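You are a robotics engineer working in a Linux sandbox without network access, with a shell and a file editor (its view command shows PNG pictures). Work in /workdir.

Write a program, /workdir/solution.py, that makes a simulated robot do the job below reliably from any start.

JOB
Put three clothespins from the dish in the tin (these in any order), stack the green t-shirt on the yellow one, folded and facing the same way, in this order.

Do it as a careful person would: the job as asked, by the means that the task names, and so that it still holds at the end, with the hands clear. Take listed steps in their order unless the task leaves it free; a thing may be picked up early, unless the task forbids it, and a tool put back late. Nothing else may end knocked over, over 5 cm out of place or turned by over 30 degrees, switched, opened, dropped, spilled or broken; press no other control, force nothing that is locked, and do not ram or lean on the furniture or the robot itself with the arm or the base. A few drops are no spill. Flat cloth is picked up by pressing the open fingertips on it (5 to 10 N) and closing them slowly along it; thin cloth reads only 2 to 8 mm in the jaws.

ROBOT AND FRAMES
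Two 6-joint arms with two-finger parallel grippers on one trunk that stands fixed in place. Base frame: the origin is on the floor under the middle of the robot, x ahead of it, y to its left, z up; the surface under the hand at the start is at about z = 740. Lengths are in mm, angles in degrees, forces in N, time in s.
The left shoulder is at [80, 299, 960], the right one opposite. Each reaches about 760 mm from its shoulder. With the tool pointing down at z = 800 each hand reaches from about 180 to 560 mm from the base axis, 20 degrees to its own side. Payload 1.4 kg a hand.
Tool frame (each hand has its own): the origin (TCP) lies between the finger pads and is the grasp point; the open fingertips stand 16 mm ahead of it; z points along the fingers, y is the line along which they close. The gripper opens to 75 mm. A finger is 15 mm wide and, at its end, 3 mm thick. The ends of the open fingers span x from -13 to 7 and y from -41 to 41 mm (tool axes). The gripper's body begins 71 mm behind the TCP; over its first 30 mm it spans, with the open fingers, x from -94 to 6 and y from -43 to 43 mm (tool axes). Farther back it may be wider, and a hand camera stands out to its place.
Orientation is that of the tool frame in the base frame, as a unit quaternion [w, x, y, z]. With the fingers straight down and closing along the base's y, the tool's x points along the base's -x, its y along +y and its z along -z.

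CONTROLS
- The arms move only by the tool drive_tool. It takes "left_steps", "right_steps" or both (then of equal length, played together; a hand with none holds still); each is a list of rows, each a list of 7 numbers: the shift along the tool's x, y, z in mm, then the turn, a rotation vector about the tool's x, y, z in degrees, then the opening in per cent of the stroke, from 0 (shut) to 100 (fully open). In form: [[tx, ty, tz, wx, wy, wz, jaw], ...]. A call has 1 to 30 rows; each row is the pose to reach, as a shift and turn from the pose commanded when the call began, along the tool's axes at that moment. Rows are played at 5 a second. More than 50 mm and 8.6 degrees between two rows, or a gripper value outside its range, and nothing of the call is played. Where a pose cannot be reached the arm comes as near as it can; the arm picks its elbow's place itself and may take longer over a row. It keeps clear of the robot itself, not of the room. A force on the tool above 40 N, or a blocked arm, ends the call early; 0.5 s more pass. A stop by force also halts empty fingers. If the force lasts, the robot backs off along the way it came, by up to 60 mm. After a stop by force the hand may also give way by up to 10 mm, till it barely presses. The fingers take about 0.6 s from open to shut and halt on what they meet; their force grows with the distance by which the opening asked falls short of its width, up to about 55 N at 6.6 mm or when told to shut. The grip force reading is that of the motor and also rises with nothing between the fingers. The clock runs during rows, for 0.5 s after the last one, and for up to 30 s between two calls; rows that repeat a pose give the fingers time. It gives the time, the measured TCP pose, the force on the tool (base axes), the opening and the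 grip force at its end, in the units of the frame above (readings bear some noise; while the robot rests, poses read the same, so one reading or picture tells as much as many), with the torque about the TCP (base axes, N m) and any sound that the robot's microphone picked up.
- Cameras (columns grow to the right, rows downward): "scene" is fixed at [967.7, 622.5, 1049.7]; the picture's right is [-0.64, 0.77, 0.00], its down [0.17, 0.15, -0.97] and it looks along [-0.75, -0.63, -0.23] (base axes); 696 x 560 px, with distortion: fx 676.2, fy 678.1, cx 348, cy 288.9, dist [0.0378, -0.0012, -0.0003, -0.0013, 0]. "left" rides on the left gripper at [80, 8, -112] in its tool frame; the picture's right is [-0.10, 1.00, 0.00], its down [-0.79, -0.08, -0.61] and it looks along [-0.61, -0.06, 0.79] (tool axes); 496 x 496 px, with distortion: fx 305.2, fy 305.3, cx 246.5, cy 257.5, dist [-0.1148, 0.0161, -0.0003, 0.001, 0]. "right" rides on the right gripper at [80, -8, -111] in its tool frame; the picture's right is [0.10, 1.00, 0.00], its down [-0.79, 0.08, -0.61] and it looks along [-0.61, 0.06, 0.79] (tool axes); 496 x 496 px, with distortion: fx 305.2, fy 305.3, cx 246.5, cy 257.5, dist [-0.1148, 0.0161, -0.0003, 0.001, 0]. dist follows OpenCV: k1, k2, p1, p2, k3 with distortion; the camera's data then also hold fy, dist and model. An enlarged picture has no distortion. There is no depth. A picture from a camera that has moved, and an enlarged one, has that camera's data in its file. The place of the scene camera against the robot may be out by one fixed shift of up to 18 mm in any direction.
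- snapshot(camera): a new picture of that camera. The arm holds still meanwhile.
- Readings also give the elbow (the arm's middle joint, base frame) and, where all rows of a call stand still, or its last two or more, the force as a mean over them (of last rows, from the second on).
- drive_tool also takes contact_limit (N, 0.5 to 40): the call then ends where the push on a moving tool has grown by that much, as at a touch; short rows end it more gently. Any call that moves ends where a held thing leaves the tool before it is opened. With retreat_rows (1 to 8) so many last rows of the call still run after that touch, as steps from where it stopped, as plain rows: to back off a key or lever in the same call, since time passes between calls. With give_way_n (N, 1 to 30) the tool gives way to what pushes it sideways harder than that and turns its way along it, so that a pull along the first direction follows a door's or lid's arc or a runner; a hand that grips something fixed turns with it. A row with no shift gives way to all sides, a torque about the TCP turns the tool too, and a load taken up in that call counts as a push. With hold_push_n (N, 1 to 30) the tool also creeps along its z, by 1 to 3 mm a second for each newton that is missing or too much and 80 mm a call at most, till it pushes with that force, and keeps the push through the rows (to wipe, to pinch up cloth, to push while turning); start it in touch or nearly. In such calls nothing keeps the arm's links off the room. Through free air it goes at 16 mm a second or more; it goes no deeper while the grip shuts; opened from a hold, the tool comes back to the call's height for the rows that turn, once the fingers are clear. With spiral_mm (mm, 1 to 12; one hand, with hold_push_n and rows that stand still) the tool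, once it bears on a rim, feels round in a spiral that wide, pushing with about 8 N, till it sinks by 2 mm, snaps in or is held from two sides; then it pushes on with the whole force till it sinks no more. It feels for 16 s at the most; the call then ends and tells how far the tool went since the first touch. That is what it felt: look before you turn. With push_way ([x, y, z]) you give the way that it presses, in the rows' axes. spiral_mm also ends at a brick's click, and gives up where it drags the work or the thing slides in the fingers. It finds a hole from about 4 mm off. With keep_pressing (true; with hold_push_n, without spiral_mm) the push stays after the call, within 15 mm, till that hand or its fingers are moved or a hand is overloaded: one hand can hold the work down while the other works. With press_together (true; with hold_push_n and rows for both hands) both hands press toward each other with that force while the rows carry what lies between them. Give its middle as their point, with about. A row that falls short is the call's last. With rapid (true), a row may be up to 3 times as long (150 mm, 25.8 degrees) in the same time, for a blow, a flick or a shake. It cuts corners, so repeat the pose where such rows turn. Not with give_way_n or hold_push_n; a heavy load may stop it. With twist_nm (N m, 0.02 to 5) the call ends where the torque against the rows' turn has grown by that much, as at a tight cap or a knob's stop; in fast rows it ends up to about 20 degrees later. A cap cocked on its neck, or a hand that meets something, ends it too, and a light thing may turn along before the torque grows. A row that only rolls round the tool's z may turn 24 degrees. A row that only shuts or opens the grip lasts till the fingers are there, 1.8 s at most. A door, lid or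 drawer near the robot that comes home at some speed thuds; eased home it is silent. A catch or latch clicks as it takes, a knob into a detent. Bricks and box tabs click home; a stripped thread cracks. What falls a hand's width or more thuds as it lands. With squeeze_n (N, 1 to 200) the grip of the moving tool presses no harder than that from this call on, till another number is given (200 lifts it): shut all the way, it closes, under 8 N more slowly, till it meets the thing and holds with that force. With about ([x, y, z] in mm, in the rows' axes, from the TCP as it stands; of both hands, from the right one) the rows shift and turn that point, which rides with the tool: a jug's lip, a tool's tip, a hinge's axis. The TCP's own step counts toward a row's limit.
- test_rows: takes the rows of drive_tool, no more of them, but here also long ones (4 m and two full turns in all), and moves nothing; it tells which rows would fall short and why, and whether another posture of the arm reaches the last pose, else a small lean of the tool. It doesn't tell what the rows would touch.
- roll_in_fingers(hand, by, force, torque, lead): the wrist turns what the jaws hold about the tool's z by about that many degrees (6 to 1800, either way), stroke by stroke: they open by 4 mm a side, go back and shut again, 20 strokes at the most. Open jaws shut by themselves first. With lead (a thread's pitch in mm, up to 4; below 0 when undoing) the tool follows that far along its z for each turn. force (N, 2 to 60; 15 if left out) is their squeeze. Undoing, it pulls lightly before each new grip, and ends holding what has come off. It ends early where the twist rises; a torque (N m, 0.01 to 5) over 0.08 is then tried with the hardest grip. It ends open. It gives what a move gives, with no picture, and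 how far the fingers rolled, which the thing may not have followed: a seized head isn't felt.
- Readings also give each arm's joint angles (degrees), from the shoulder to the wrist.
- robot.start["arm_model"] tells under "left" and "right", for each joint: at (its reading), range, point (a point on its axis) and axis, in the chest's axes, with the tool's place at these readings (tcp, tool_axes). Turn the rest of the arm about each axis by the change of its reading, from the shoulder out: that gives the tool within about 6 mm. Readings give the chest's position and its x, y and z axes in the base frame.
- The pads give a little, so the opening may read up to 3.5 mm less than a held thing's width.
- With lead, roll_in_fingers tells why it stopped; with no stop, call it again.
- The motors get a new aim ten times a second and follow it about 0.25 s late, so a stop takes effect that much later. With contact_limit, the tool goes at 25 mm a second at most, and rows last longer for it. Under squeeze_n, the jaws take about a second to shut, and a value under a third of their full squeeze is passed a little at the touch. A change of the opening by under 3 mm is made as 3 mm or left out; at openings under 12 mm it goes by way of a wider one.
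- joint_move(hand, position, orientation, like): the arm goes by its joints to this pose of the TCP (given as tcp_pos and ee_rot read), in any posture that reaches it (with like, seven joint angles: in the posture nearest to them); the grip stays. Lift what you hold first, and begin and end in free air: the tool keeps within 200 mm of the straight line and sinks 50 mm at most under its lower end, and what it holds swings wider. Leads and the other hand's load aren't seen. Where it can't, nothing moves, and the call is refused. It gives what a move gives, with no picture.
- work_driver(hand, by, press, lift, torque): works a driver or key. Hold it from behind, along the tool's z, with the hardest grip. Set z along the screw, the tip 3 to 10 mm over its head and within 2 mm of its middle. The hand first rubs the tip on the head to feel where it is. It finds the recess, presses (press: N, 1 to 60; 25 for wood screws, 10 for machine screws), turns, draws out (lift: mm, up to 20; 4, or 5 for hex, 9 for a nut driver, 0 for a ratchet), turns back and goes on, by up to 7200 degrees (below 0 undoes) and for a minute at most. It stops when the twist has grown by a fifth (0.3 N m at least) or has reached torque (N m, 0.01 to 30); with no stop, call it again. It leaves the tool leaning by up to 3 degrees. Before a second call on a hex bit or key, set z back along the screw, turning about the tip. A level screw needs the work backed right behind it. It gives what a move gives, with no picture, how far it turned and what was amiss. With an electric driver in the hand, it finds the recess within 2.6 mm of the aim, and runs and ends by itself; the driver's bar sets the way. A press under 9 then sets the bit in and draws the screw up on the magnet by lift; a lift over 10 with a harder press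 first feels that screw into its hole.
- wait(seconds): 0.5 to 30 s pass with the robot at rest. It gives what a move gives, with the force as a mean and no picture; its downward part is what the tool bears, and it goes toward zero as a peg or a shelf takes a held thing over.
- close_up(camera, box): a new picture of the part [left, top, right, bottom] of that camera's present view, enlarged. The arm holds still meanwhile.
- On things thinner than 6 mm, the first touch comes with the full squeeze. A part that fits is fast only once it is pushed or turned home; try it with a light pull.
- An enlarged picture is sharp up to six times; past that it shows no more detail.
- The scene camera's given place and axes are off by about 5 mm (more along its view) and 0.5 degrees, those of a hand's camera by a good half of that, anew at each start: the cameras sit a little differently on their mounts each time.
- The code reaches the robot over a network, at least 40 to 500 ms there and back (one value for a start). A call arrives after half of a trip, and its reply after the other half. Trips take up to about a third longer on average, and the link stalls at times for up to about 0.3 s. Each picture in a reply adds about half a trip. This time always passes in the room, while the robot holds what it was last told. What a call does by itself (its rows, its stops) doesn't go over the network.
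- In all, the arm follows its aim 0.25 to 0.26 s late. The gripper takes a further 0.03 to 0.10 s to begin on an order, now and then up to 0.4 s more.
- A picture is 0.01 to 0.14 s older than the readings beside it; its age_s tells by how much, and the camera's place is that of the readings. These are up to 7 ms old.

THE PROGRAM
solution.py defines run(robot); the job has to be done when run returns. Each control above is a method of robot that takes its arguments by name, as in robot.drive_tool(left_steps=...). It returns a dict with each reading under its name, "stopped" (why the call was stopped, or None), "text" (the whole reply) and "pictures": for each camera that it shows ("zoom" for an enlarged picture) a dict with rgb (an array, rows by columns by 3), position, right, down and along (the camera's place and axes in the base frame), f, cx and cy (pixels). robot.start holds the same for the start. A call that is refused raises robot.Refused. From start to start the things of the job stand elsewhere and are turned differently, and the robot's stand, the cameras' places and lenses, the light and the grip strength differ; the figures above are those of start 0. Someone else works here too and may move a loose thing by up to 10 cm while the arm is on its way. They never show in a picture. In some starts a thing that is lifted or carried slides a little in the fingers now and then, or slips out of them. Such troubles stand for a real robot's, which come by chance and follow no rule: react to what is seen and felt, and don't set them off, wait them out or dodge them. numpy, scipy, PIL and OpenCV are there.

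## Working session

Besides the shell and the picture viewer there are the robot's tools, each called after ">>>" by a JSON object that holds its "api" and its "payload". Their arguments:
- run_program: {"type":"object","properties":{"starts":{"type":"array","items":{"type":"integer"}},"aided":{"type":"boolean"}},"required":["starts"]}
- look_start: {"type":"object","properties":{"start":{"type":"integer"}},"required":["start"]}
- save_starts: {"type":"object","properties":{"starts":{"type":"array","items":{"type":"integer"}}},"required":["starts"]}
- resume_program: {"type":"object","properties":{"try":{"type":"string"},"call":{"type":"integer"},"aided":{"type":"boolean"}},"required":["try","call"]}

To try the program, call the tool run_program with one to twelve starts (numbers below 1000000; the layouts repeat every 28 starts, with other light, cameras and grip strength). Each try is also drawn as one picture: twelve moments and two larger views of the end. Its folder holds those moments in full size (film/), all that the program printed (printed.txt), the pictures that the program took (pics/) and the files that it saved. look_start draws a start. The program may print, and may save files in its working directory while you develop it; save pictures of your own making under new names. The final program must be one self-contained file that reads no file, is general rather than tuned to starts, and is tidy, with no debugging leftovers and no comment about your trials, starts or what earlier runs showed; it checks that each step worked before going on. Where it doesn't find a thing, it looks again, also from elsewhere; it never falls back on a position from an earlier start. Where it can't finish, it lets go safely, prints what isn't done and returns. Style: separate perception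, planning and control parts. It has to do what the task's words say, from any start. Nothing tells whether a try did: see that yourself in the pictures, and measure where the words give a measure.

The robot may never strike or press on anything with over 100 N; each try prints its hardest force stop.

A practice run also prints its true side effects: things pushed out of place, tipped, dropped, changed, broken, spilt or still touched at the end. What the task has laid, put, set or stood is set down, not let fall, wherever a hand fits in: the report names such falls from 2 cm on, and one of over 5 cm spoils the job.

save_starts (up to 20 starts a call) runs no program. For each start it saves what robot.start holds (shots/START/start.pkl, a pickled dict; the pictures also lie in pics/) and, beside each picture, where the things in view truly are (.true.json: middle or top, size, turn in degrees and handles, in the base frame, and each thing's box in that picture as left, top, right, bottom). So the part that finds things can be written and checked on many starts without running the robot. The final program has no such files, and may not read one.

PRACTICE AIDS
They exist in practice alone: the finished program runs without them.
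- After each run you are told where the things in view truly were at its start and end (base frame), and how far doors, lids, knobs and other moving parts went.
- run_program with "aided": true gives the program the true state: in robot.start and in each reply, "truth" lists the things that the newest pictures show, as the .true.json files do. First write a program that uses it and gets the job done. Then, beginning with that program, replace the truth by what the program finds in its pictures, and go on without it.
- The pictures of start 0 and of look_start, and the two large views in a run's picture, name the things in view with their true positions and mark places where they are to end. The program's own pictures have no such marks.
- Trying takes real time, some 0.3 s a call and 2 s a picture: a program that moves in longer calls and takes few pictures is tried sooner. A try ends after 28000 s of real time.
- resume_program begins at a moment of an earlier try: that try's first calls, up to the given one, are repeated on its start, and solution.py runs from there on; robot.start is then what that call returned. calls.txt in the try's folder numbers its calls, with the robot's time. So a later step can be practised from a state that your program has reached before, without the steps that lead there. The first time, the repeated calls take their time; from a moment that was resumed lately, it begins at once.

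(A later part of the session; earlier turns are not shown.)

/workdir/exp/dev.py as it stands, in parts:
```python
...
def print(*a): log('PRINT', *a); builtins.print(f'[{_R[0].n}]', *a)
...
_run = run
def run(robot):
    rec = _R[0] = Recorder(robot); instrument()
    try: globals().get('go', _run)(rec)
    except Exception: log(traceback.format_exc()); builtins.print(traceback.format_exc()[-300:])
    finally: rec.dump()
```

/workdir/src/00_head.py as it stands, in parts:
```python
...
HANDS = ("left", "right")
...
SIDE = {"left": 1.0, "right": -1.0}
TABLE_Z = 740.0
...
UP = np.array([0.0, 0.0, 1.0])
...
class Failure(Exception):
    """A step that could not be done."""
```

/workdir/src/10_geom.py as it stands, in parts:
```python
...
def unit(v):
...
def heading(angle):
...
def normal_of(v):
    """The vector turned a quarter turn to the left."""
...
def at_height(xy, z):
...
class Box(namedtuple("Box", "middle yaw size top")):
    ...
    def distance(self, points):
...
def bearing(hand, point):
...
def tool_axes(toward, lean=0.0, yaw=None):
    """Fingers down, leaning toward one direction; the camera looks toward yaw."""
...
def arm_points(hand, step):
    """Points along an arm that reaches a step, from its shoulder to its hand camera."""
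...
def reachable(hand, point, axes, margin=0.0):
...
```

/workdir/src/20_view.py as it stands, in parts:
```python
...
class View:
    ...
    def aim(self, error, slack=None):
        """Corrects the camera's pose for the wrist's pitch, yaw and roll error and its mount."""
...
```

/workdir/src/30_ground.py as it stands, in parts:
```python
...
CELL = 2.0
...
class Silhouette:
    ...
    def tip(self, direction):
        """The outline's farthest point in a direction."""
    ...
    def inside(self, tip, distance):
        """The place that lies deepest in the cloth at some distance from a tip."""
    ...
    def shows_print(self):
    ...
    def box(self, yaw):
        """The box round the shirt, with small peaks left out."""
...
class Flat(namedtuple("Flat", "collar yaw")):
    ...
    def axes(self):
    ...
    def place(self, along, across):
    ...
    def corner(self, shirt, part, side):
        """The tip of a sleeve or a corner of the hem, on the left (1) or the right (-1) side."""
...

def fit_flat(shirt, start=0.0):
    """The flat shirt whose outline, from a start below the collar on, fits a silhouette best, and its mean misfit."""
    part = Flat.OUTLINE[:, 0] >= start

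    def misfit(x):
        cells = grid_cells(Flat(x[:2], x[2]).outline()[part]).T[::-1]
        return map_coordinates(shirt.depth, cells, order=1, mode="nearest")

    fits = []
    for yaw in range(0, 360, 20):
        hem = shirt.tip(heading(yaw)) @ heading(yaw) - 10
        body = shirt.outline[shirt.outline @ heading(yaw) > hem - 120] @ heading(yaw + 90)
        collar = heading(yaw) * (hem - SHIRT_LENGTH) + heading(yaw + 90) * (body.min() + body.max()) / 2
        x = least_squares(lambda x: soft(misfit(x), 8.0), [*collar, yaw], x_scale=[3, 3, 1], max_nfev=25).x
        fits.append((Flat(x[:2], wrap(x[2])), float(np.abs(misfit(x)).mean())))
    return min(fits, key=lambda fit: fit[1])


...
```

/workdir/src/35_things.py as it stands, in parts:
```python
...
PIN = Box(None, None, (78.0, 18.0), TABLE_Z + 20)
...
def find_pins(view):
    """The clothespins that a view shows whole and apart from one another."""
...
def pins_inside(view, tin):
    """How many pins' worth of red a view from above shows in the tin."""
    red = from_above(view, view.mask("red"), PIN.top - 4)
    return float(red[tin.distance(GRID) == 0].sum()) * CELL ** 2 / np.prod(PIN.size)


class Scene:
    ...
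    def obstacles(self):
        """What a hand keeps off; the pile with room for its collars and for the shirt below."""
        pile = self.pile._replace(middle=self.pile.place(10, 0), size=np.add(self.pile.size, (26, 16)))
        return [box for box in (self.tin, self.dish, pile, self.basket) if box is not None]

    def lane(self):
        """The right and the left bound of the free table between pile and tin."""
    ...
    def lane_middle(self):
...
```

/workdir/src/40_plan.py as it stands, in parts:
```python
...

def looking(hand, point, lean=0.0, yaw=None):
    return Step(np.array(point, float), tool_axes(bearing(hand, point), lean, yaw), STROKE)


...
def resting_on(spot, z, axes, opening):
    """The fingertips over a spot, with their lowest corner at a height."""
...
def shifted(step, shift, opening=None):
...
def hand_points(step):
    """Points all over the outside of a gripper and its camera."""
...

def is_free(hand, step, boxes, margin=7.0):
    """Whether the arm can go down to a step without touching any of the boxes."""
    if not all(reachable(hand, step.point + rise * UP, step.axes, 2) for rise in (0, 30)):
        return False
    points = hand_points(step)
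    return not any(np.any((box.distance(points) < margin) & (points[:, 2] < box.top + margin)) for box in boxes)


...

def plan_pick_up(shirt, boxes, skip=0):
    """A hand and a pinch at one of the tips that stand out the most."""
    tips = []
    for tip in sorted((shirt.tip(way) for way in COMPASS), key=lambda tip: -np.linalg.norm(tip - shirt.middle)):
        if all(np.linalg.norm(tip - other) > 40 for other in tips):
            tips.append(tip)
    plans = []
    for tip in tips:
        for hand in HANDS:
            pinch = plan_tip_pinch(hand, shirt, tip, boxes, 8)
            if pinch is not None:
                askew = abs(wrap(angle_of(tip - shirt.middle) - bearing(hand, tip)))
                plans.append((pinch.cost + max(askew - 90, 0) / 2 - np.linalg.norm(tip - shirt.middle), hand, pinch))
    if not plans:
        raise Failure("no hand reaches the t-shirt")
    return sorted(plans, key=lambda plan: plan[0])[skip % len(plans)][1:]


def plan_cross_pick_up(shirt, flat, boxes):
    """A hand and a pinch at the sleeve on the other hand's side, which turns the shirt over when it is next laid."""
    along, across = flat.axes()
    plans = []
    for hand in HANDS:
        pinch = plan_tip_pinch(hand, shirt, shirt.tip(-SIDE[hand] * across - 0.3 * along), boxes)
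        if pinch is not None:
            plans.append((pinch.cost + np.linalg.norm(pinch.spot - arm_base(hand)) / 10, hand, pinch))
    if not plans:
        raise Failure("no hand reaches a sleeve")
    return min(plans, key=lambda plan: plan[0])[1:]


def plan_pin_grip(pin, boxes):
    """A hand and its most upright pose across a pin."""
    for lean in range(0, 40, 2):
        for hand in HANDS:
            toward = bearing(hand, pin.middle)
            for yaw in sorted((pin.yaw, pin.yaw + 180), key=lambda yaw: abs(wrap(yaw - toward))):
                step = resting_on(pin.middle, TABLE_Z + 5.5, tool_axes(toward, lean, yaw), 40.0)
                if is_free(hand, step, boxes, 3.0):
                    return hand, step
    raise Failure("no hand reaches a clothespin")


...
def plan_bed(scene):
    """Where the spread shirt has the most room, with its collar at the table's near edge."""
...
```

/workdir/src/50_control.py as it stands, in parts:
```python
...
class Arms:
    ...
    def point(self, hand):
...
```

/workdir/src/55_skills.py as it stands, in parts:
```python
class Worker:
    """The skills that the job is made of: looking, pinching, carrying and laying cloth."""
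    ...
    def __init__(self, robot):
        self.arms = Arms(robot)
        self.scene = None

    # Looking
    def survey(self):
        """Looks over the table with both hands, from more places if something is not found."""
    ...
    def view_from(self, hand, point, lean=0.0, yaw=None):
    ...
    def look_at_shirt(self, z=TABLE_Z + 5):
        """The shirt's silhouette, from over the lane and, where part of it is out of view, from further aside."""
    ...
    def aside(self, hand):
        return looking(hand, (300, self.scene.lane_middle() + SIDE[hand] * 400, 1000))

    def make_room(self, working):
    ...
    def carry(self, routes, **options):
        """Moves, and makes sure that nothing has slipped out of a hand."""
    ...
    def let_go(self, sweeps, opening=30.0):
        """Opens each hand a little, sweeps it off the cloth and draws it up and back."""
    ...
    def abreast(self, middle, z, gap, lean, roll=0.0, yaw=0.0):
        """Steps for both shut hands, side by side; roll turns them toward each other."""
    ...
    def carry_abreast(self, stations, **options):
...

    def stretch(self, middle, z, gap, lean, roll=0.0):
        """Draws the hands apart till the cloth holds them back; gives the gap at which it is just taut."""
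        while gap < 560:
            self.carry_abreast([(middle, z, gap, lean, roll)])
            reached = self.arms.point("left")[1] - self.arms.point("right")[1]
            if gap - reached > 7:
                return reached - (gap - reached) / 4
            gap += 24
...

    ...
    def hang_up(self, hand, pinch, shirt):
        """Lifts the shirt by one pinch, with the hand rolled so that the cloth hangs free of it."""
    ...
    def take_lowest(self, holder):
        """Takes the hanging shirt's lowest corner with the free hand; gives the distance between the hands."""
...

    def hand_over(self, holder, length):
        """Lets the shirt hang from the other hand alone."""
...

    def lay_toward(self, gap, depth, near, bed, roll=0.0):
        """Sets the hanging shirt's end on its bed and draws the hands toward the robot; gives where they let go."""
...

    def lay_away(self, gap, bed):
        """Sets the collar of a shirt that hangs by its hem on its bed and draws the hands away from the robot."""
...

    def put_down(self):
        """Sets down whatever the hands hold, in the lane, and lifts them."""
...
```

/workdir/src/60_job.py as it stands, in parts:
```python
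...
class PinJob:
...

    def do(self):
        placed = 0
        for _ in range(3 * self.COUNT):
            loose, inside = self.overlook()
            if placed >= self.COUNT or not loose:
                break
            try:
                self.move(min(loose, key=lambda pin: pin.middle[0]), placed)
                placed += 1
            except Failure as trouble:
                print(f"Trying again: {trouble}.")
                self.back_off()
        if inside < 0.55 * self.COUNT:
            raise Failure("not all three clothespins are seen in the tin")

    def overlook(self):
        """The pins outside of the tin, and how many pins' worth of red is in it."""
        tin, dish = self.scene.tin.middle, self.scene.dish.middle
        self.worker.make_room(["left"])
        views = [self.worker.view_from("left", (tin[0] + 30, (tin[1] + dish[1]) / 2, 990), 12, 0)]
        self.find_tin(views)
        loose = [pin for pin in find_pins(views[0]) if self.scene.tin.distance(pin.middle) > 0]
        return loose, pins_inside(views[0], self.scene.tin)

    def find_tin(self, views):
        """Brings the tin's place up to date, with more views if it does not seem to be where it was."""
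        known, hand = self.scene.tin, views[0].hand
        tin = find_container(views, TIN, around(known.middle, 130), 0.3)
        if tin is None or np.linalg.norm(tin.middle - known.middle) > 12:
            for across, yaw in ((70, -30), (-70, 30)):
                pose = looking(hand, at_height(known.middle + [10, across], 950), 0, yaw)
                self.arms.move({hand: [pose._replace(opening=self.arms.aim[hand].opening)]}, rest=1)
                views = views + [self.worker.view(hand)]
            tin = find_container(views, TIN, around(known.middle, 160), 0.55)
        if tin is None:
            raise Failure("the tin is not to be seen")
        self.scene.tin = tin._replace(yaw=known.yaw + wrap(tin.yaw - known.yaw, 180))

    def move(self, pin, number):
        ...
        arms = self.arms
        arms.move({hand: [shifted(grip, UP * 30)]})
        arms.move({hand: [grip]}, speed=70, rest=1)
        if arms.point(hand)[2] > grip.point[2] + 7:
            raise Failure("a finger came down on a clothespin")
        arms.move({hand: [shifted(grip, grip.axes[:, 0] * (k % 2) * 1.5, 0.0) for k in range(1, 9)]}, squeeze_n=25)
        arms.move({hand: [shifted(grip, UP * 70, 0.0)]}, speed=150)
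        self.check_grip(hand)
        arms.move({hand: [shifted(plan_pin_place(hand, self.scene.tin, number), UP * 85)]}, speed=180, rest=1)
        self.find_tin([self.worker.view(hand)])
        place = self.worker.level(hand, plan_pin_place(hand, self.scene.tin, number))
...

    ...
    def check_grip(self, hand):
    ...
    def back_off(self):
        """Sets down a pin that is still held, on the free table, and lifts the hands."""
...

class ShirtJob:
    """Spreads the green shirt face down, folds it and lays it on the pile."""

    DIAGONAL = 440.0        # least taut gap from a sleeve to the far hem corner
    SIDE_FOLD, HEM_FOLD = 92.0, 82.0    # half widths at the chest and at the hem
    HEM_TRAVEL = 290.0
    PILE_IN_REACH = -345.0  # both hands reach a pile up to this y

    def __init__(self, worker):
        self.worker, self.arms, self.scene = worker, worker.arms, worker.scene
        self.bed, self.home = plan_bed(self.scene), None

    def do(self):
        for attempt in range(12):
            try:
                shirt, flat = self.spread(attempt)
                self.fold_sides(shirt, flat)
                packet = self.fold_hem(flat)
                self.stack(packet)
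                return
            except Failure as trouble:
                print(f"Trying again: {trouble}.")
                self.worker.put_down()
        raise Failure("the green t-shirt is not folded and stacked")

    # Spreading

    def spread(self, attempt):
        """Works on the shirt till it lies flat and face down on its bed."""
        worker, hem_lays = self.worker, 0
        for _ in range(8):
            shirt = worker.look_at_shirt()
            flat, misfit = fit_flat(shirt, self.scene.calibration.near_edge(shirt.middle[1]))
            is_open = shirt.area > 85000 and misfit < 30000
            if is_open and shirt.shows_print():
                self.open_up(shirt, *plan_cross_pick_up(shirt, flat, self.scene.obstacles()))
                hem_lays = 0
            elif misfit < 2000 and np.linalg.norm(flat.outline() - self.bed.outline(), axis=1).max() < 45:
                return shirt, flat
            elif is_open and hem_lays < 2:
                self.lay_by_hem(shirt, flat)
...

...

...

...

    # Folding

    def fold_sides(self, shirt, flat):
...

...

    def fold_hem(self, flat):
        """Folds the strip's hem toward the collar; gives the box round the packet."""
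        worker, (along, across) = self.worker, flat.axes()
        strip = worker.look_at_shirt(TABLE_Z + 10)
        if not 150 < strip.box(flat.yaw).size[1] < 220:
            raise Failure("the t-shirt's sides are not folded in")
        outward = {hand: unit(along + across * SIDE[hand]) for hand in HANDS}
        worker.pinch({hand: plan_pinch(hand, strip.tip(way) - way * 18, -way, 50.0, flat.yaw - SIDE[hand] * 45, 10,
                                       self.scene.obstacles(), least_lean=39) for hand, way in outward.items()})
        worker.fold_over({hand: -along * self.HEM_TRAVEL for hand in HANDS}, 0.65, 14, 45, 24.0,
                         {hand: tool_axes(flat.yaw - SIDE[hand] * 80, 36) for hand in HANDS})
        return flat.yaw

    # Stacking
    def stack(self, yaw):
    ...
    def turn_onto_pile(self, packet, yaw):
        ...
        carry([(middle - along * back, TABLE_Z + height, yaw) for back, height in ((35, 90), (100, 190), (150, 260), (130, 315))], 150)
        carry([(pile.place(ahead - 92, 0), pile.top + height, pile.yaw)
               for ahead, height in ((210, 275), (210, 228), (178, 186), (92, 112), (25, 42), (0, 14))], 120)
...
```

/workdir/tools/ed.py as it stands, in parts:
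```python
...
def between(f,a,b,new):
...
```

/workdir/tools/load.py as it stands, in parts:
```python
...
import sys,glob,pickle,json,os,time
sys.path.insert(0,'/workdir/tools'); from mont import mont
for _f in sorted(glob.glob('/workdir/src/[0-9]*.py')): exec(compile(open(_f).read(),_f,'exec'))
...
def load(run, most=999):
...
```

View /workdir/v/a.jpg

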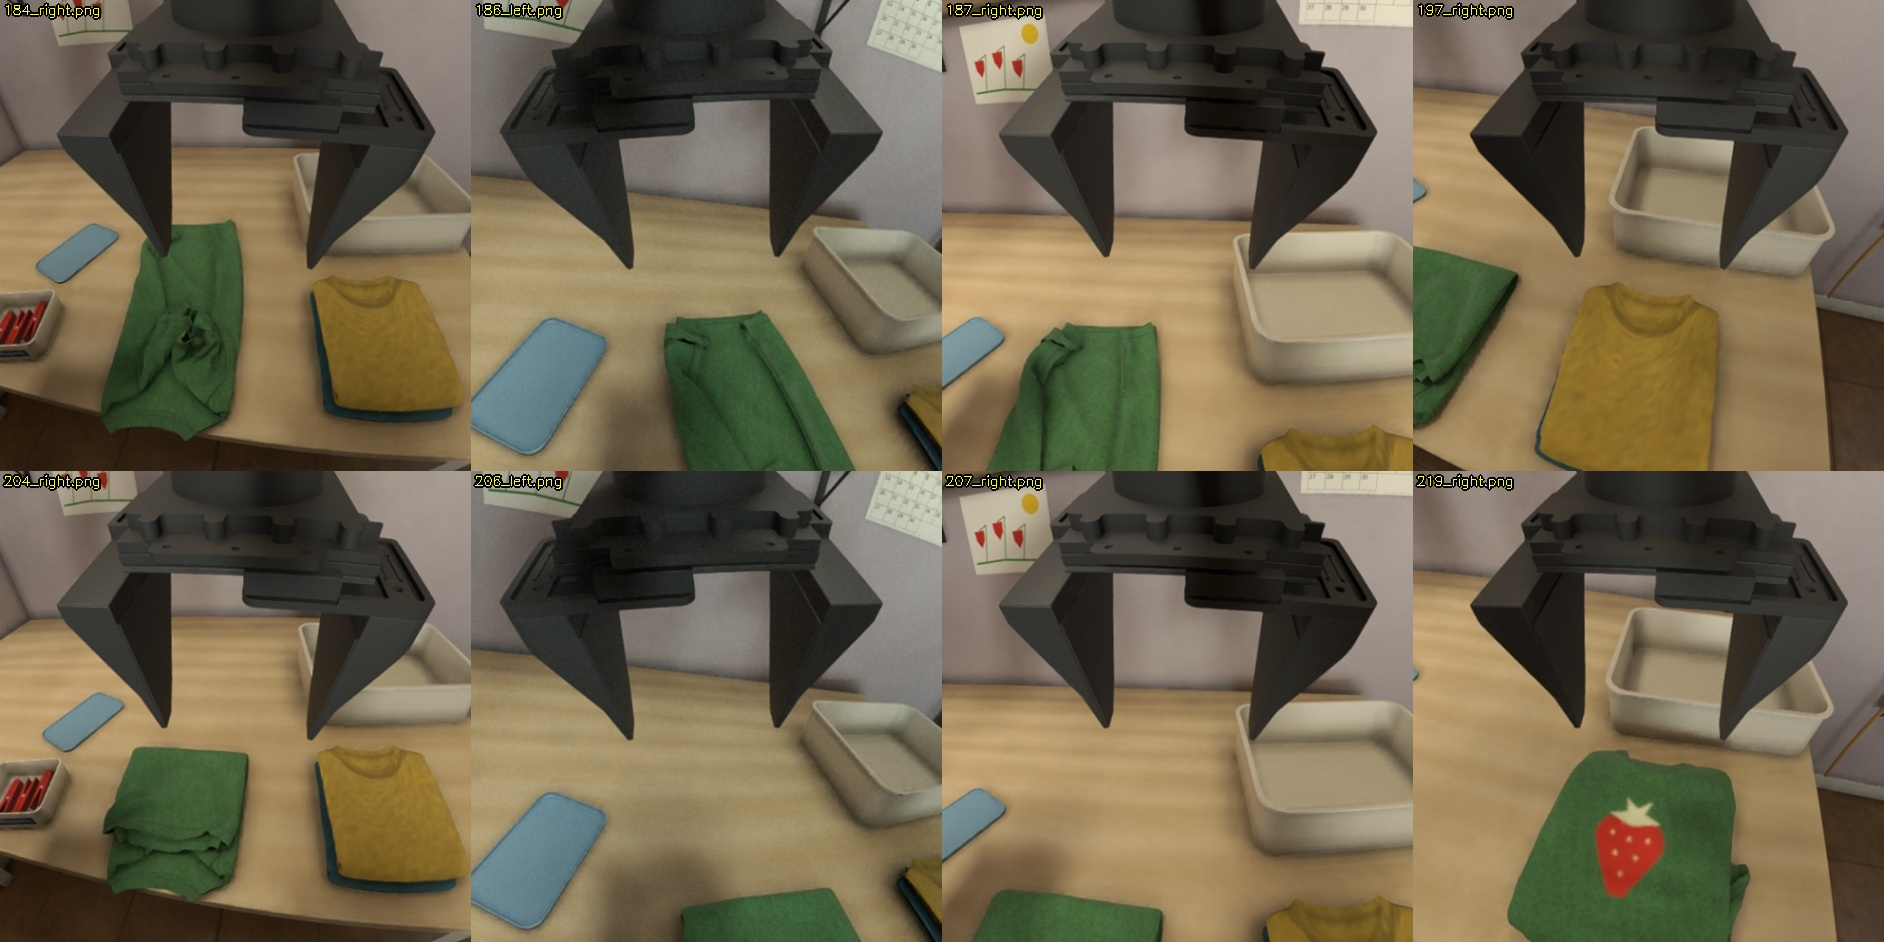

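```bash
cd /workdir; for s in 2 6 4 1; do echo == $s; sed -n '/^CAL/,/^BED/p' runs/020_start$s/log.txt | grep -v '^FIT\|^CAL\|^ \|make_room\|overlook' | sed -e 's/real=[0-9]* //; s/array//g; s/\.0\([],]\)/\1/g' | cut -c1-200 | head -42; done
```

```text
== 2
PINS [(([520.4, 272.2]), 69), (([571.1, 253.5]), 69), (([620.5, 234.9]), 68)] [([611, 236, 752], -110.0), ([562, 254, 752], -110.0), ([513, 271, 752], -110.0)]
INSIDE 0.0
#21 t=51.7 do/aim_at r10 L [519. 274. 858.] w75.0 F4 
PINS [(([625.9, 243.8]), 70), (([573.3, 263.6]), 70), (([518.4, 284. ]), 70)] [([611, 236, 752], -110.0), ([562, 254, 752], -110.0), ([513, 271, 752], -110.0)]
#23 t=53.7 run/do r2 L [517. 288. 793.] w40.0 F2 
#24 t=55.5 run/do r4 L [516. 285. 765.] w40.0 F6 
#25 t=58.1 run/do r8 L [515. 284. 764.] w15.0 F6 
#26 t=59.6 run/do r3 L [516. 284. 830.] w14.8 F2 
#27 t=62.4 run/do r9 L [379. 298. 846.] w14.8 F3 
#29 t=66.2 run/do r5 L [376. 300. 783.] w14.8 F1 
#30 t=67.7 run/do r3 L [375. 301. 763.] w14.8 F3 
#31 t=69.9 run/do r6 L [375. 302. 864.] w25.8 F3 
PINS [(([370.1, 299.4]), 3), (([577.9, 249.9]), 69), (([628. , 231.2]), 69)] [([361, 297, 752], -175.0), ([569, 249, 752], -110.0), ([618, 231, 752], -110.0)]
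INSIDE 0.51
#34 t=77.3 do/aim_at r15 L [580. 250. 857.] w74.6 F7 
PINS [(([568.4, 238.7]), 70)] [([361, 297, 752], -175.0), ([569, 249, 752], -110.0), ([618, 231, 752], -110.0)]
#36 t=79.4 run/do r2 L [572. 239. 794.] w40.0 F2 
#37 t=81.2 run/do r4 L [570. 238. 767.] w40.0 F7 
#38 t=83.7 run/do r8 L [568. 240. 766.] w16.4 F6 
#39 t=85.3 run/do r3 L [566. 238. 831.] w16.4 F7 
#40 t=89.3 run/do r15 L [382. 247. 847.] w16.4 F1 
#42 t=93.1 run/do r5 L [378. 244. 784.] w16.4 F1 
#43 t=94.6 run/do r3 L [378. 245. 764.] w16.4 F1 
#44 t=96.8 run/do r6 L [378. 246. 864.] w27.6 F3 
PINS [(([366.8, 300.2]), 2), (([373.6, 247.2]), 4), (([636.1, 231.2]), 69)] [([361, 297, 752], -175.0), ([372, 247, 752], 3.0), ([625, 229, 752], -109.0)]
INSIDE 1.15
#47 t=104.4 do/aim_at r15 L [633. 232. 861.] w74.8 F9 
PINS [(([625.6, 215.4]), 71)] [([361, 297, 752], -175.0), ([372, 247, 752], 3.0), ([625, 229, 752], -109.0)]
#49 t=106.4 run/do r2 L [621. 217. 797.] w39.8 F4 
#50 t=108.2 run/do r4 L [621. 218. 775.] w39.8 F12 
PRINT Trying again: a finger came down on a clothespin.
#51 t=110.2 do/back_off r5 L [620. 219. 898.] w39.8 F9 R [ 300. -430. 1001.] w75.0 F1 
PINS [(([373.9, 246.3]), 3), (([636.6, 230.7]), 69)] [([361, 297, 752], -175.0), ([372, 247, 752], 3.0), ([626, 229, 752], -109.0)]
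INSIDE 1.09
#54 t=119.8 do/aim_at r15 L [634. 232. 861.] w72.8 F6 
PINS [(([625.3, 216. ]), 71)] [([361, 297, 752], -175.0), ([372, 247, 752], 3.0), ([626, 229, 752], -109.0)]
#56 t=121.8 run/do r2 L [623. 218. 796.] w40.0 F3 
#57 t=123.6 run/do r4 L [623. 220. 774.] w40.0 F12 
PRINT Trying again: a finger came down on a clothespin.
#58 t=125.5 do/back_off r5 L [626. 216. 907.] w40.0 F10 R [ 300. -429. 1004.] w75.0 F2 
PINS [(([368.6, 299.8]), 3), (([374.6, 246.1]), 4), (([635.7, 231.5]), 69)] [([361, 297, 752], -175.0), ([372, 247, 752], 3.0), ([626, 229, 752], -109.0)]
INSIDE 1.12
== 6
PINS [(([527.9, 345.5]), 84), (([580.9, 340.6]), 83), (([632.7, 336.2]), 84)] [([519, 342, 752], -95.0), ([571, 338, 752], -95.0), ([623, 333, 752], -95.0)]
INSIDE 0.0
#21 t=43.4 do/aim_at r12 L [528. 345. 857.] w75.0 F4 
PINS [(([630. , 338.6]), 84), (([574.4, 344.3]), 84), (([520. , 348.8]), 85)] [([519, 342, 752], -95.0), ([571, 338, 752], -95.0), ([623, 333, 752], -95.0)]
#23 t=44.5 run/do r2 L [520. 348. 792.] w40.0 F2 
#24 t=45.9 run/do r4 L [518. 348. 762.] w40.0 F1 
#25 t=48.1 run/do r8 L [520. 349. 762.] w15.0 F2 
#26 t=49.4 run/do r3 L [519. 349. 830.] w15.0 F6 
#27 t=52.4 run/do r12 L [396. 380. 847.] w15.0 F4 
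#29 t=55.2 run/do r5 L [393. 378. 783.] w15.0 F1 
#30 t=56.4 run/do r3 L [392. 378. 764.] w15.0 F1 
#31 t=58.3 run/do r6 L [393. 377. 862.] w26.0 F4 
PINS [(([580.2, 339.9]), 84), (([634.2, 335.4]), 84)] [([386, 376, 752], 177.0), ([571, 338, 752], -95.0), ([623, 333, 752], -95.0)]
INSIDE 0.59
#34 t=64.2 do/aim_at r13 L [578. 340. 856.] w74.9 F5 
PINS [(([576.7, 335.8]), 85)] [([386, 376, 752], 177.0), ([571, 338, 752], -95.0), ([623, 333, 752], -95.0)]
#36 t=65.4 run/do r2 L [576. 336. 794.] w40.1 F7 
#37 t=66.8 run/do r4 L [576. 336. 763.] w40.1 F1 
#38 t=69.0 run/do r8 L [577. 336. 762.] w16.0 F4 
#39 t=70.3 run/do r3 L [576. 336. 829.] w16.0 F3 
#40 t=73.5 run/do r13 L [395. 326. 848.] w16.0 F5 
#42 t=76.4 run/do r5 L [392. 325. 784.] w16.0 F2 
#43 t=77.6 run/do r3 L [391. 326. 763.] w16.0 F1 
#44 t=79.4 run/do r6 L [390. 326. 861.] w27.0 F2 
PINS [(([633.7, 337.2]), 83)] [([386, 376, 752], 177.0), ([391, 325, 752], 0.0), ([623, 333, 752], -95.0)]
INSIDE 1.18
#47 t=85.4 do/aim_at r13 L [630. 337. 861.] w74.8 F7 
PINS [(([629.4, 331.9]), 85)] [([386, 376, 752], 177.0), ([391, 325, 752], 0.0), ([623, 333, 752], -95.0)]
#49 t=86.6 run/do r2 L [626. 334. 795.] w40.4 F9 
#50 t=88.0 run/do r4 L [626. 333. 765.] w40.4 F2 
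#51 t=90.2 run/do r8 L [625. 333. 764.] w0.0 F11 
#52 t=91.5 run/do r3 L [626. 331. 833.] w0.0 F6 
PRINT Trying again: the hand holds no clothespin.
#53 t=92.9 do/back_off r4 L [627. 333. 898.] w30.0 F9 R [ 300. -359. 1002.] w75.0 F3 
PINS [(([574.4, 335.9]), 85)] [([386, 376, 752], 177.0), ([391, 325, 752], 0.0), ([565, 333, 752], -94.0)]
INSIDE 1.05
#56 t=100.8 do/aim_at r13 L [573. 337. 858.] w74.9 F4 
PINS [(([570.7, 331.8]), 86)] [([386, 376, 752], 177.0), ([391, 325, 752], 0.0), ([565, 333, 752], -94.0)]
#58 t=107.0 run/do r27 L [570. 332. 792.] w40.4 F8 
#59 t=108.5 run/do r4 L [569. 331. 763.] w40.4 F1 
#60 t=110.7 run/do r8 L [570. 332. 762.] w15.6 F1 
#61 t=111.9 run/do r3 L [570. 331. 830.] w15.6 F9 
== 4
PINS [(([523.7, 284.8]), 59), (([570.8, 257.7]), 60), (([615.1, 231.9]), 59)] [([522, 283, 752], -120.0), ([567, 257, 752], -120.0), ([612, 231, 752], -120.0)]
INSIDE 0.0
#21 t=41.2 do/aim_at r8 L [524. 285. 858.] w74.9 F1 
PINS [(([617.7, 234.3]), 61), (([570.6, 261.7]), 61), (([523.1, 288.8]), 60)] [([522, 283, 752], -120.0), ([567, 257, 752], -120.0), ([612, 231, 752], -120.0)]
#23 t=42.4 run/do r2 L [523. 289. 792.] w39.8 F6 
#24 t=43.8 run/do r4 L [523. 288. 762.] w39.8 F0 
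#25 t=46.0 run/do r8 L [524. 289. 761.] w15.3 F6 
#26 t=47.2 run/do r3 L [522. 289. 829.] w15.3 F3 
#27 t=49.7 run/do r9 L [382. 229. 847.] w15.1 F3 
#29 t=52.5 run/do r5 L [381. 229. 783.] w15.1 F2 
#30 t=53.7 run/do r3 L [380. 229. 762.] w15.1 F3 
#31 t=55.5 run/do r6 L [380. 230. 862.] w26.0 F1 
PINS [(([572. , 259.4]), 60), (([617.5, 233.2]), 60)] [([372, 233, 752], 172.0), ([568, 256, 752], -120.0), ([613, 230, 752], -120.0)]
INSIDE 0.39
#34 t=62.3 do/aim_at r16 L [572. 259. 857.] w74.9 F2 
PINS [(([567.8, 248.2]), 60)] [([372, 233, 752], 172.0), ([568, 256, 752], -120.0), ([613, 230, 752], -120.0)]
#36 t=63.5 run/do r2 L [568. 249. 794.] w40.0 F2 
#37 t=64.9 run/do r4 L [568. 249. 763.] w40.0 F3 
#38 t=67.1 run/do r8 L [568. 250. 763.] w16.6 F7 
#39 t=69.1 run/do r3 L [568. 250. 830.] w0.0 F1 stopped in row 3 (left hand): the held thing left the tool; the commanded pose is now the measured one
PRINT Trying again: a move was stopped: stopped in row 3 (left hand): the held thing left the tool; the commanded pose is now the measured one.
#40 t=70.5 do/back_off r4 L [568. 251. 899.] w29.9 F3 R [ 302. -479. 1004.] w74.9 F2 
PINS [(([564.5, 256.2]), 55), (([621.4, 232.3]), 60)] [([372, 233, 752], 172.0), ([560, 253, 752], -125.0), ([617, 229, 752], -120.0)]
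INSIDE 0.4
#43 t=77.9 do/aim_at r8 L [564. 256. 858.] w74.9 F6 
PINS [(([562.3, 258.9]), 55), (([622.8, 232.7]), 61)] [([372, 233, 752], 172.0), ([560, 253, 752], -125.0), ([617, 229, 752], -120.0)]
#45 t=79.1 run/do r2 L [562. 257. 794.] w39.8 F2 
#46 t=80.5 run/do r4 L [562. 257. 764.] w39.8 F5 
#47 t=82.7 run/do r8 L [563. 258. 763.] w15.3 F9 
#48 t=83.9 run/do r3 L [561. 258. 831.] w15.3 F3 
#49 t=86.3 run/do r9 L [390. 284. 848.] w15.3 F4 
#51 t=89.2 run/do r5 L [388. 284. 784.] w15.3 F1 
#52 t=90.4 run/do r3 L [388. 284. 764.] w15.3 F2 
#53 t=92.2 run/do r6 L [386. 285. 862.] w26.3 F2 
PINS [(([622.5, 228. ]), 59)] [([372, 233, 752], 172.0), ([382, 289, 752], 172.0), ([618, 227, 752], -120.0)]
INSIDE 0.96
#56 t=98.9 do/aim_at r16 L [620. 228. 860.] w74.9 F1 
PINS [(([619.7, 216.7]), 61), (([348.3, 220.9]), -5)] [([372, 233, 752], 172.0), ([382, 289, 752], 172.0), ([618, 227, 752], -120.0)]
#58 t=100.1 run/do r2 L [618. 217. 796.] w39.8 F4 
#59 t=101.5 run/do r4 L [618. 217. 768.] w40.0 F6 
#60 t=103.7 run/do r8 L [618. 218. 767.] w16.6 F3 
#61 t=104.9 run/do r3 L [618. 217. 832.] w16.6 F5 
== 1
PINS [(([524.8, 263.5]), 68), (([574.1, 243.7]), 68), (([623.4, 224.1]), 67)] [([612, 227, 752], -111.0), ([563, 245, 752], -111.0), ([515, 264, 752], -111.0)]
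INSIDE 0.0
#21 t=41.5 do/aim_at r9 L [525. 264. 857.] w75.1 F8 
PINS [(([616.2, 232. ]), 68), (([567.7, 250.8]), 69), (([517.5, 270.4]), 69)] [([612, 227, 752], -111.0), ([563, 245, 752], -111.0), ([515, 264, 752], -111.0)]
#23 t=42.6 run/do r2 L [517. 270. 793.] w39.4 F5 
#24 t=44.0 run/do r4 L [516. 270. 762.] w39.4 F4 
#25 t=46.2 run/do r8 L [517. 271. 762.] w15.0 F4 
#26 t=47.4 run/do r3 L [517. 271. 831.] w15.0 F3 
#27 t=49.6 run/do r8 L [370. 261. 847.] w15.0 F3 
#29 t=52.4 run/do r5 L [362. 262. 783.] w15.0 F2 
#30 t=53.6 run/do r3 L [363. 261. 763.] w15.0 F2 
#31 t=55.4 run/do r6 L [362. 260. 862.] w25.8 F3 
PINS [(([573.9, 243.5]), 68), (([623.3, 223.8]), 68)] [([355, 260, 752], -165.0), ([563, 245, 752], -111.0), ([612, 227, 752], -111.0)]
INSIDE 0.5
#34 t=61.8 do/aim_at r15 L [575. 244. 856.] w75.1 F6 
PINS [(([561.7, 231.7]), 69), (([336.4, 245.8]), 15)] [([355, 260, 752], -165.0), ([563, 245, 752], -111.0), ([612, 227, 752], -111.0)]
#36 t=67.9 run/do r26 L [561. 232. 790.] w40.1 F6 
#37 t=69.3 run/do r4 L [561. 232. 761.] w40.1 F2 
#38 t=71.5 run/do r8 L [561. 231. 761.] w16.3 F5 
#39 t=72.7 run/do r3 L [563. 232. 829.] w16.3 F9 
#40 t=74.9 run/do r8 L [385. 207. 846.] w16.3 F3 
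#42 t=77.8 run/do r5 L [376. 206. 784.] w16.3 F1 
#43 t=79.0 run/do r3 L [376. 206. 764.] w16.3 F2 
#44 t=80.8 run/do r6 L [376. 207. 862.] w27.2 F1 
PINS [(([396.3, 210.2]), 14), (([369.8, 261.6]), 18), (([624. , 226.3]), 68)] [([355, 260, 752], -165.0), ([386, 212, 752], -166.0), ([611, 227, 752], -111.0)]
INSIDE 1.13
#47 t=87.0 do/aim_at r15 L [621. 227. 862.] w74.8 F11 
PINS [(([610.9, 211. ]), 69)] [([355, 260, 752], -165.0), ([386, 212, 752], -166.0), ([611, 227, 752], -111.0)]
#49 t=88.2 run/do r2 L [607. 211. 796.] w39.4 F8 
#50 t=89.6 run/do r4 L [608. 211. 769.] w39.4 F7 
#51 t=91.8 run/do r8 L [609. 213. 768.] w16.7 F8 
#52 t=93.0 run/do r3 L [609. 211. 834.] w16.7 F2 
#53 t=97.0 run/do r17 L [376. 235. 851.] w16.7 F3 
#55 t=99.8 run/do r5 L [371. 232. 786.] w16.7 F1 
#56 t=101.0 run/do r3 L [371. 232. 766.] w16.7 F0 
#57 t=102.8 run/do r6 L [373. 231. 864.] w27.9 F3 
PINS [(([371.2, 231.8]), 15), (([397.5, 207.7]), 16)] [([355, 260, 752], -165.0), ([387, 209, 752], -163.0), ([363, 232, 752], 15.0)]
INSIDE 1.69
BED Flat(collar=([242.1, -72.5]), yaw=8)
```

```bash
cd /workdir; cat > /tmp/e.py <<'E'
import sys; sys.path.insert(0,'/workdir/tools'); from ed import *
sub('30_ground.py','def fit_flat(shirt, start=0.0):','def fit_flat(shirt, start=0.0, yaws=range(0, 360, 20)):')
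sub('30_ground.py','    for yaw in range(0, 360, 20):\n        hem','    for yaw in yaws:\n        hem')
between('40_plan.py','def is_free(','def plan_pick_up(','''def is_free(hand, step, boxes, margin=8.0, other_arm=None):
    """Whether the arm can go down to a step without touching any of the boxes or nearing the other arm."""
    if not all(reachable(hand, step.point + rise * UP, step.axes, 2) for rise in (0, 30)):
        return False
    if other_arm is not None and np.linalg.norm(arm_points(hand, step)[:, None] - other_arm, axis=-1).min() < ARMS_APART:
        return False
    points = hand_points(step)
    return not any(np.any((box.distance(points) < margin) & (points[:, 2] < box.top + margin)) for box in boxes)


Pinch = namedtuple("Pinch", "step spot cost")


def plan_pinch(hand, start, inward, opening, yaw, play, boxes, deepest=48, least_lean=-12, other_arm=None):
    """The handiest pose with both fingertips level, as near to a start as it can be; None if there is none."""
    choices = sorted((abs(off) + abs(lean), yaw + off, lean)
                     for off in range(-play, play + 1, 5) for lean in range(least_lean, 52, 3))
    for depth in range(0, deepest + 1, 4):
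        spot = start + inward * depth
        for cost, toward, lean in choices:
            step = resting_on(spot, TABLE_Z, tool_axes(toward, lean), opening)
            if is_free(hand, step, boxes, other_arm=other_arm):
                return Pinch(step, spot, cost + 4 * depth)
    return None


def plan_tip_pinch(hand, shirt, tip, boxes, deepest=48, other_arm=None):
    spot = shirt.inside(tip, 16)
    return plan_pinch(hand, spot, unit(spot - tip), 40.0, bearing(hand, spot), 45, boxes, deepest, other_arm=other_arm)


def plan_pair(shirt, tips, boxes, deepest):
    """Pinches at two tips, for the left and the right hand, with the arms clear of each other; None if there are none."""
    tips, pinches, other_arm = dict(zip(HANDS, tips)), {}, None
    if tips["left"][1] < tips["right"][1] - 80:
        return None
    for hand in sorted(HANDS, key=lambda hand: -tips[hand][0]):
        pinches[hand] = plan_tip_pinch(hand, shirt, tips[hand], boxes, deepest, other_arm)
        if pinches[hand] is None:
            return None
        other_arm = arm_points(hand, pinches[hand].step)
    return pinches


def helpful_holds(shirt):
    """The holds that bring the shirt nearer to lying flat and face down, best first, as a name and two tips.

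    A shirt that hangs from a diagonal is laid as a triangle whose far tip is a sleeve. From there it is taken
    by the sleeves or by a side, and at last by the hem, with its back toward the robot.
    """
    flat, misfit = fit_flat(shirt)
    if misfit < 21 and shirt.area > 110000:
        r = -1 if shirt.shows_print() else 1
        holds = (("hem", ("hem", r), ("hem", -r)), ("sleeves", ("sleeve", r), ("sleeve", -r)),
                 ("side", ("sleeve", r), ("hem", r)), ("side", ("hem", -r), ("sleeve", -r)))
        return [(name, [flat.corner(shirt, *corner) for corner in corners]) for name, *corners in holds]
    body, misfit = fit_flat(shirt, 270, (-20, 0, 20))
    if misfit < 7.5 and abs(body.yaw) < 35:
        return [("hem", [body.corner(shirt, "hem", side) for side in (1, -1)])]
    left, right = (shirt.tip(heading(angle)) for angle in (115, -115))
    if np.linalg.norm(left - right) < 360:
        return []
    far = shirt.tip(normal_of(unit(left - right)) * -1)
    if (left - far) @ normal_of(unit(left - right)) < 130:
        return [("ends", [left, right])]
    by_sleeves, by_side = sorted(([left, far], [far, right]), key=lambda tips: -np.linalg.norm(tips[0] - tips[1]))
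    holds = [("sleeves", by_sleeves), ("side", by_side)]
    return holds if shirt.shows_print() else holds[::-1]


def plan_hold(shirt, boxes):
    """The name and the pinches of the best hold that the hands reach, or None."""
    holds = helpful_holds(shirt)
    for deepest in (24, 48):
        for name, tips in holds:
            pinches = plan_pair(shirt, tips, boxes, deepest * (2 if name == "hem" else 1))
            if pinches is not None:
                return name, pinches
    return None


''')
between('40_plan.py','def plan_cross_pick_up(','def plan_pin_grip(','')
sub('40_plan.py','''

def looking(''','''ARMS_APART = 175.0


def looking(''')
sub('35_things.py','''        return [box for box in (self.tin, self.dish, pile, self.basket) if box is not None]''',
'''        tin = self.tin._replace(size=np.add(self.tin.size, 8), top=self.tin.top + 6)
        return [box for box in (tin, self.dish, pile, self.basket) if box is not None]''')
sub('55_skills.py','''        return looking(hand, (300, self.scene.lane_middle() + SIDE[hand] * 400, 1000))''',
'''        return looking(hand, (300, SIDE[hand] * max(SIDE[hand] * self.scene.lane_middle() + 400, 385), 1000))''')
between('55_skills.py','    def hand_over(','    def lay_away(','''    def lay_toward(self, gap, depth, near, roll=0.0):
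        """Sets the hanging shirt's end down in the lane and draws the hands toward the robot."""
        right, left = np.add(self.scene.lane(), (40, -55))
        far, narrow = min(near + depth + 50, 700), min(gap, left - right)
        y = np.clip(0, right + narrow / 2, left - narrow / 2)
        self.carry_abreast([(np.array([x, y]), TABLE_Z + height, width, lean, roll * share) for x, height, width, lean, share in (
            (far, depth + 70, gap, 80, 1), (far, depth - 15, gap, 75, 1), (far - 70, depth - 45, gap, 65, 1),
            (near + 110, 145, (gap + narrow) / 2, 30, 0.8), (near + 30, 80, narrow, 10, 0.6), (near, 32, narrow, 0, 0.5))], speed=200)
        self.let_go({hand: (-10, 0) for hand in HANDS}, 36.0)

''')
between('60_job.py','    def do(self):\n        placed','    def find_tin(','''    def do(self):
        placed = 0
        for _ in range(4 * self.COUNT):
            if placed >= self.COUNT and self.count() >= self.COUNT:
                return
            pin = self.find_loose_pin()
            if pin is None:
                break
            try:
                self.move(pin, placed)
                placed += 1
            except self.worker.troubles as trouble:
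                print(f"Trying again: {trouble}.")
                self.back_off()
        if self.count() < self.COUNT - (placed >= self.COUNT):
            raise Failure("not all three clothespins are seen in the tin")

    def view_over(self, spot):
        self.worker.make_room(["left"])
        return self.worker.view_from("left", at_height(spot - [25, 0], 965), 0, 0)

    def count(self):
        """How many pins are seen in the tin."""
        view = self.view_over(self.scene.tin.middle)
        self.find_tin([view])
        return round(pins_inside(view, self.scene.tin))

    def find_loose_pin(self):
        """The nearest pin outside of the tin; looks at the dish first, and then all round it."""
        tin, dish = self.scene.tin.middle, self.scene.dish.middle
        for spot in (dish, tin, (tin + dish) / 2 - [0, 170], (tin + dish) / 2 + [0, 150]):
            loose = [pin for pin in find_pins(self.view_over(spot)) if self.scene.tin.distance(pin.middle) > 0]
            if loose:
                return min(loose, key=lambda pin: pin.middle[0])
        return None

''')
between('60_job.py','        arms.move({hand: [shifted(grip, UP * 30)]})','        self.check_grip(hand)\n        arms.move({hand: [shifted(plan','''        arms.move({hand: [shifted(grip, UP * 30)]})
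        arms.move({hand: [shifted(grip, UP * -3)]}, speed=70, rest=1)
        rise = arms.point(hand)[2] - grip.point[2]
        if rise > 13:
            raise Failure("a finger came down on a clothespin")
        grip = shifted(grip, UP * max(rise - 0.5, -2), 0.0)
        arms.move({hand: [shifted(grip, grip.axes[:, 0] * (k % 2) * 1.5) for k in range(1, 9)]}, squeeze_n=30)
        arms.move({hand: [shifted(grip, UP * 70)]}, speed=150)
''')
sub('35_things.py','''    """How many pins' worth of red a view from above shows in the tin."""''','''    """How many pins' worth of red a view from above shows in the tin; a pin covers about 0.6 of its box."""''')
sub('35_things.py','* CELL ** 2 / np.prod(PIN.size)','* CELL ** 2 / (0.6 * np.prod(PIN.size))')
sub('55_skills.py','''        self.scene = None
''','''        self.troubles = (Failure, robot.Refused)
        self.scene = None
''')
between('60_job.py','class ShirtJob:','    # Folding','''class ShirtJob:
    """Spreads the green shirt face down, folds it and lays it on the pile."""

    SIDE_FOLD, HEM_FOLD = 92.0, 66.0    # half widths at the chest and at the hem
    HEM_TRAVEL = 350.0
    PILE_IN_REACH = -345.0              # both hands reach a pile up to this y
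    MOST_STEPS = 30

    def __init__(self, worker):
        self.worker, self.arms, self.scene = worker, worker.arms, worker.scene
        self.bed, self.home = plan_bed(self.scene), None
        self.holds, self.pick_ups = [], 0

    def do(self):
        for _ in range(self.MOST_STEPS):
            try:
                shirt = self.worker.look_at_shirt()
                flat = self.ready_to_fold(shirt)
                if flat is None:
                    self.spread(shirt)
                    continue
                self.holds = []
                self.fold_sides(shirt, flat)
                self.fold_hem(flat.yaw)
                self.stack(flat.yaw)
                return
            except self.worker.troubles as trouble:
                print(f"Trying again: {trouble}.")
                self.worker.put_down()
        raise Failure("the green t-shirt is not folded and stacked")

    # Spreading

    def ready_to_fold(self, shirt):
        """The shirt's place if it lies flat and face down on its bed, else None."""
        flat, misfit = fit_flat(shirt, 0, (self.bed.yaw,))
        body_misfit = fit_flat(shirt, 270, (flat.yaw,))[1]
        patience = 1.3 if self.holds[-2:] == ["hem"] * 2 else 1.0
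        on_bed = abs(flat.yaw - self.bed.yaw) < 12 and np.linalg.norm(flat.collar - self.bed.collar) < 50
        if on_bed and misfit < 10 * patience and body_misfit < 6.5 * patience and not shirt.shows_print():
            return flat
        return None

    def spread(self, shirt):
        """Lifts the shirt by the best hold that it offers and lays it out; starts afresh where that leads nowhere."""
        worker, bed = self.worker, self.bed
        name, pinches = plan_hold(shirt, self.scene.obstacles()) or (None, None)
        if name is None or len(self.holds) >= 8 or self.holds[-3:] == [name] * 3:
            self.open_up(shirt)
            return
        self.holds.append(name)
        worker.pinch(pinches)
        if name == "hem":
            worker.lift(shirt, bed.place(260, 0), 220)
            worker.carry_abreast([(bed.place(110, 0), 1190, 220, 45)])
            worker.lay_away(worker.stretch(bed.place(110, 0), 1190, 235, 45), bed)
        else:
            middle = np.array([470.0, np.clip(self.scene.lane_middle(), -70, 70)])
            worker.lift(shirt, middle, 240)
            worker.carry_abreast([(middle, 1250, 250, 75)])
            worker.lay_toward(worker.stretch(middle, 1250, 275, 75), 310 if name == "ends" else 370, 305)

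    def open_up(self, shirt):
        """Hangs the shirt from a tip, takes its lowest corner as well, and lays it out between the two."""
        worker = self.worker
        holder, pinch = plan_pick_up(shirt, self.scene.obstacles(), self.pick_ups % 3)
        self.holds, self.pick_ups = [], self.pick_ups + 1
        worker.hang_up(holder, pinch, shirt)
        length = worker.take_lowest(holder)
        middle = np.array([470.0, np.clip(self.scene.lane_middle(), -70, 70)])
        gap = np.clip(0.75 * length, 200, 330)
        worker.carry_abreast([(middle, 1270, gap, 80, 80)])
        worker.lay_toward(worker.stretch(middle, 1270, max(gap, length - 20), 80, 80), 310, 320, 80)

''')
sub('55_skills.py','''    def stretch(self''','''    def lift(self, middle, gap):
        """Raises both pinches clear of the table and brings the hands abreast."""
        goals = self.abreast(middle, 1000, gap, 30)
        rises = {hand: self.arms.step(hand, at_height((goals[hand].point - self.arms.aim[hand].point) * 0.2, 110)) for hand in HANDS}
        self.carry({hand: [rises[hand], goals[hand]] for hand in HANDS})

    def stretch(self''')
sub('60_job.py','worker.lift(shirt, bed','worker.lift(bed'); sub('60_job.py','worker.lift(shirt, middle','worker.lift(middle')
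sub('60_job.py','''    def fold_hem(self, flat):
        """Folds the strip's hem toward the collar; gives the box round the packet."""
        worker, (along, across) = self.worker, flat.axes()''','''    def fold_hem(self, yaw):
        """Folds the strip's hem up to its shoulders."""
        worker, along, across = self.worker, heading(yaw), heading(yaw + 90)''')
sub('60_job.py','strip.box(flat.yaw)','strip.box(yaw)'); sub('60_job.py','50.0, flat.yaw - SIDE','50.0, yaw - SIDE')
sub('60_job.py','''tool_axes(flat.yaw - SIDE[hand] * 80, 36) for hand in HANDS})
        return flat.yaw
''','''tool_axes(yaw - SIDE[hand] * 80, 36) for hand in HANDS})
''')
sub('60_job.py','pile.place(ahead - 92, 0)','pile.place(ahead - 98, 0)')
between('60_job.py','def run(robot):',None,'''def run(robot):
    worker = Worker(robot)
    try:
        worker.survey()
    except worker.troubles as trouble:
        print(f"Nothing is done: {trouble}.")
        return
    for job in (PinJob, ShirtJob):
        try:
            job(worker).do()
        except worker.troubles as trouble:
            print(f"Not done: {trouble}.")
    worker.put_down()
    worker.make_room([])
''')
E
python3 /tmp/e.py && tools/mk.sh exp/dev.py; cat tools/scenes.py; python3 - <<'E'
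import pickle
d=pickle.load(open('/workdir/v/sils.pkl','rb')) if False else None
E
head -c 300 v/sils.pkl | strings | head; cat tools/load.py
```

```text
exec(open('tools/load.py').read())
S=pickle.load(open('v/scenes.pkl','rb'))
def scene_of(s):
    sc=Scene.__new__(Scene); sc.calibration=Calibration.__new__(Calibration); sc.calibration.table=S[s]['table']; sc.calibration.error={h:np.zeros(6) for h in HANDS}
    for n in ('tin','dish','pile','basket'): setattr(sc,n,Box(*S[s][n]))
    return sc
if __name__=='__main__':
  ims=[]
  for s in sorted(S):
    sc=scene_of(s); t=time.time(); bed=plan_bed(sc); print(s,np.array(sc.lane()),bed,time.time()-t)
    im=np.full((410,660,3),255,np.uint8)
    for b in sc.obstacles(): cv2.polylines(im,[grid_cells(b.corners()).astype(np.int32)],True,(0,0,0))
    cv2.polylines(im,[grid_cells(bed.outline()).astype(np.int32)],True,(0,160,0)); ims.append(np.ascontiguousarray(im[::-1,::-1][60:380,90:600]))
  mont(ims,'v/a.jpg',4,.65,sorted(S))
  for f in sorted(glob.glob('runs/00[6-9]*/top*.pkl')+glob.glob('runs/010*/top*.pkl')):
    d=pickle.load(open(f,'rb')); U=lambda k:np.unpackbits(d[k])[:410*660].reshape(410,660)>0
    sil=Silhouette(U('mask'),U('emblem'),U('unseen'))
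    if sil.area>80000:
        fl,m=fit_flat(sil,272); print(f,sil.area,fl,m,d['truth'].get('lies_open'),sil.emblem.sum()*4,(grown(sil.mask,3)&sil.unseen).sum())
"""exec this: gives src/* and load(run) -> views (in order), truth"""
import sys,glob,pickle,json,os,time
sys.path.insert(0,'/workdir/tools'); from mont import mont
for _f in sorted(glob.glob('/workdir/src/[0-9]*.py')): exec(compile(open(_f).read(),_f,'exec'))
np.set_printoptions(precision=1,suppress=True,linewidth=190)
def load(run, most=999):
    calls=pickle.load(open(run+'/log.pkl','rb')); s=run.split('start')[1]
    files=[f for f in sorted(glob.glob(run+'/pics/*.png'),key=lambda f:int(os.path.basename(f).split('_')[0])) if not os.path.basename(f).startswith('000')]
    last=None; views=[]; truth={}; k=0
    try: last=pickle.load(open(run+'/start.pkl','rb'))
    except Exception:
        if os.path.exists(f'/workdir/shots/{s}/start.pkl'): last=pickle.load(open(f'/workdir/shots/{s}/start.pkl','rb'))
    for n,(name,kw,rep,pics) in enumerate(calls):
        if 'left_tcp_pos' in rep: last=rep
        for t in rep.get('truth',[]):
            if t['name']=='clothespin':
                P=truth.setdefault('pins',[])
                if len(P)<3 and all(np.linalg.norm(np.array(p['centre'])-t['centre'])>10 for p in P): P.append(t)
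            truth.setdefault(t['name'],t)
        for cam,p in pics.items():
            f=files[k]; k+=1
            if cam in HANDS and len(views)<most:
                assert cam in f,(f,cam)
                w,x,y,z=last[cam+'_ee_rot']
                v=View(cam,dict(p,rgb=cv2.imread(f)[...,::-1].copy()),np.array(last[cam+'_tcp_pos'],float),Rotation.from_quat([x,y,z,w]).as_matrix(),last[cam+'_joint angles'],last[cam+'_grip_width'])
                v.n=n+1; v.truth=rep.get('truth'); views.append(v)
    return views,truth
def ortho(views, z=745):
    acc, wt = 0, 0
    for v in views:
        w = from_above(v, cv2.distanceTransform(v.clear.astype(np.uint8), cv2.DIST_L2, 3).clip(0, 25) / 25, z)
        w = w * np.exp(-np.linalg.norm(GRID - v.position[:2], axis=-1) / 25.)
        acc = acc + from_above(v, v.rgb, z) * w[..., None]; wt = wt + w
    return np.ascontiguousarray((acc / np.maximum(wt, 1e-30)[..., None])[..., ::-1].astype(np.uint8))bash: strings: command not found
```

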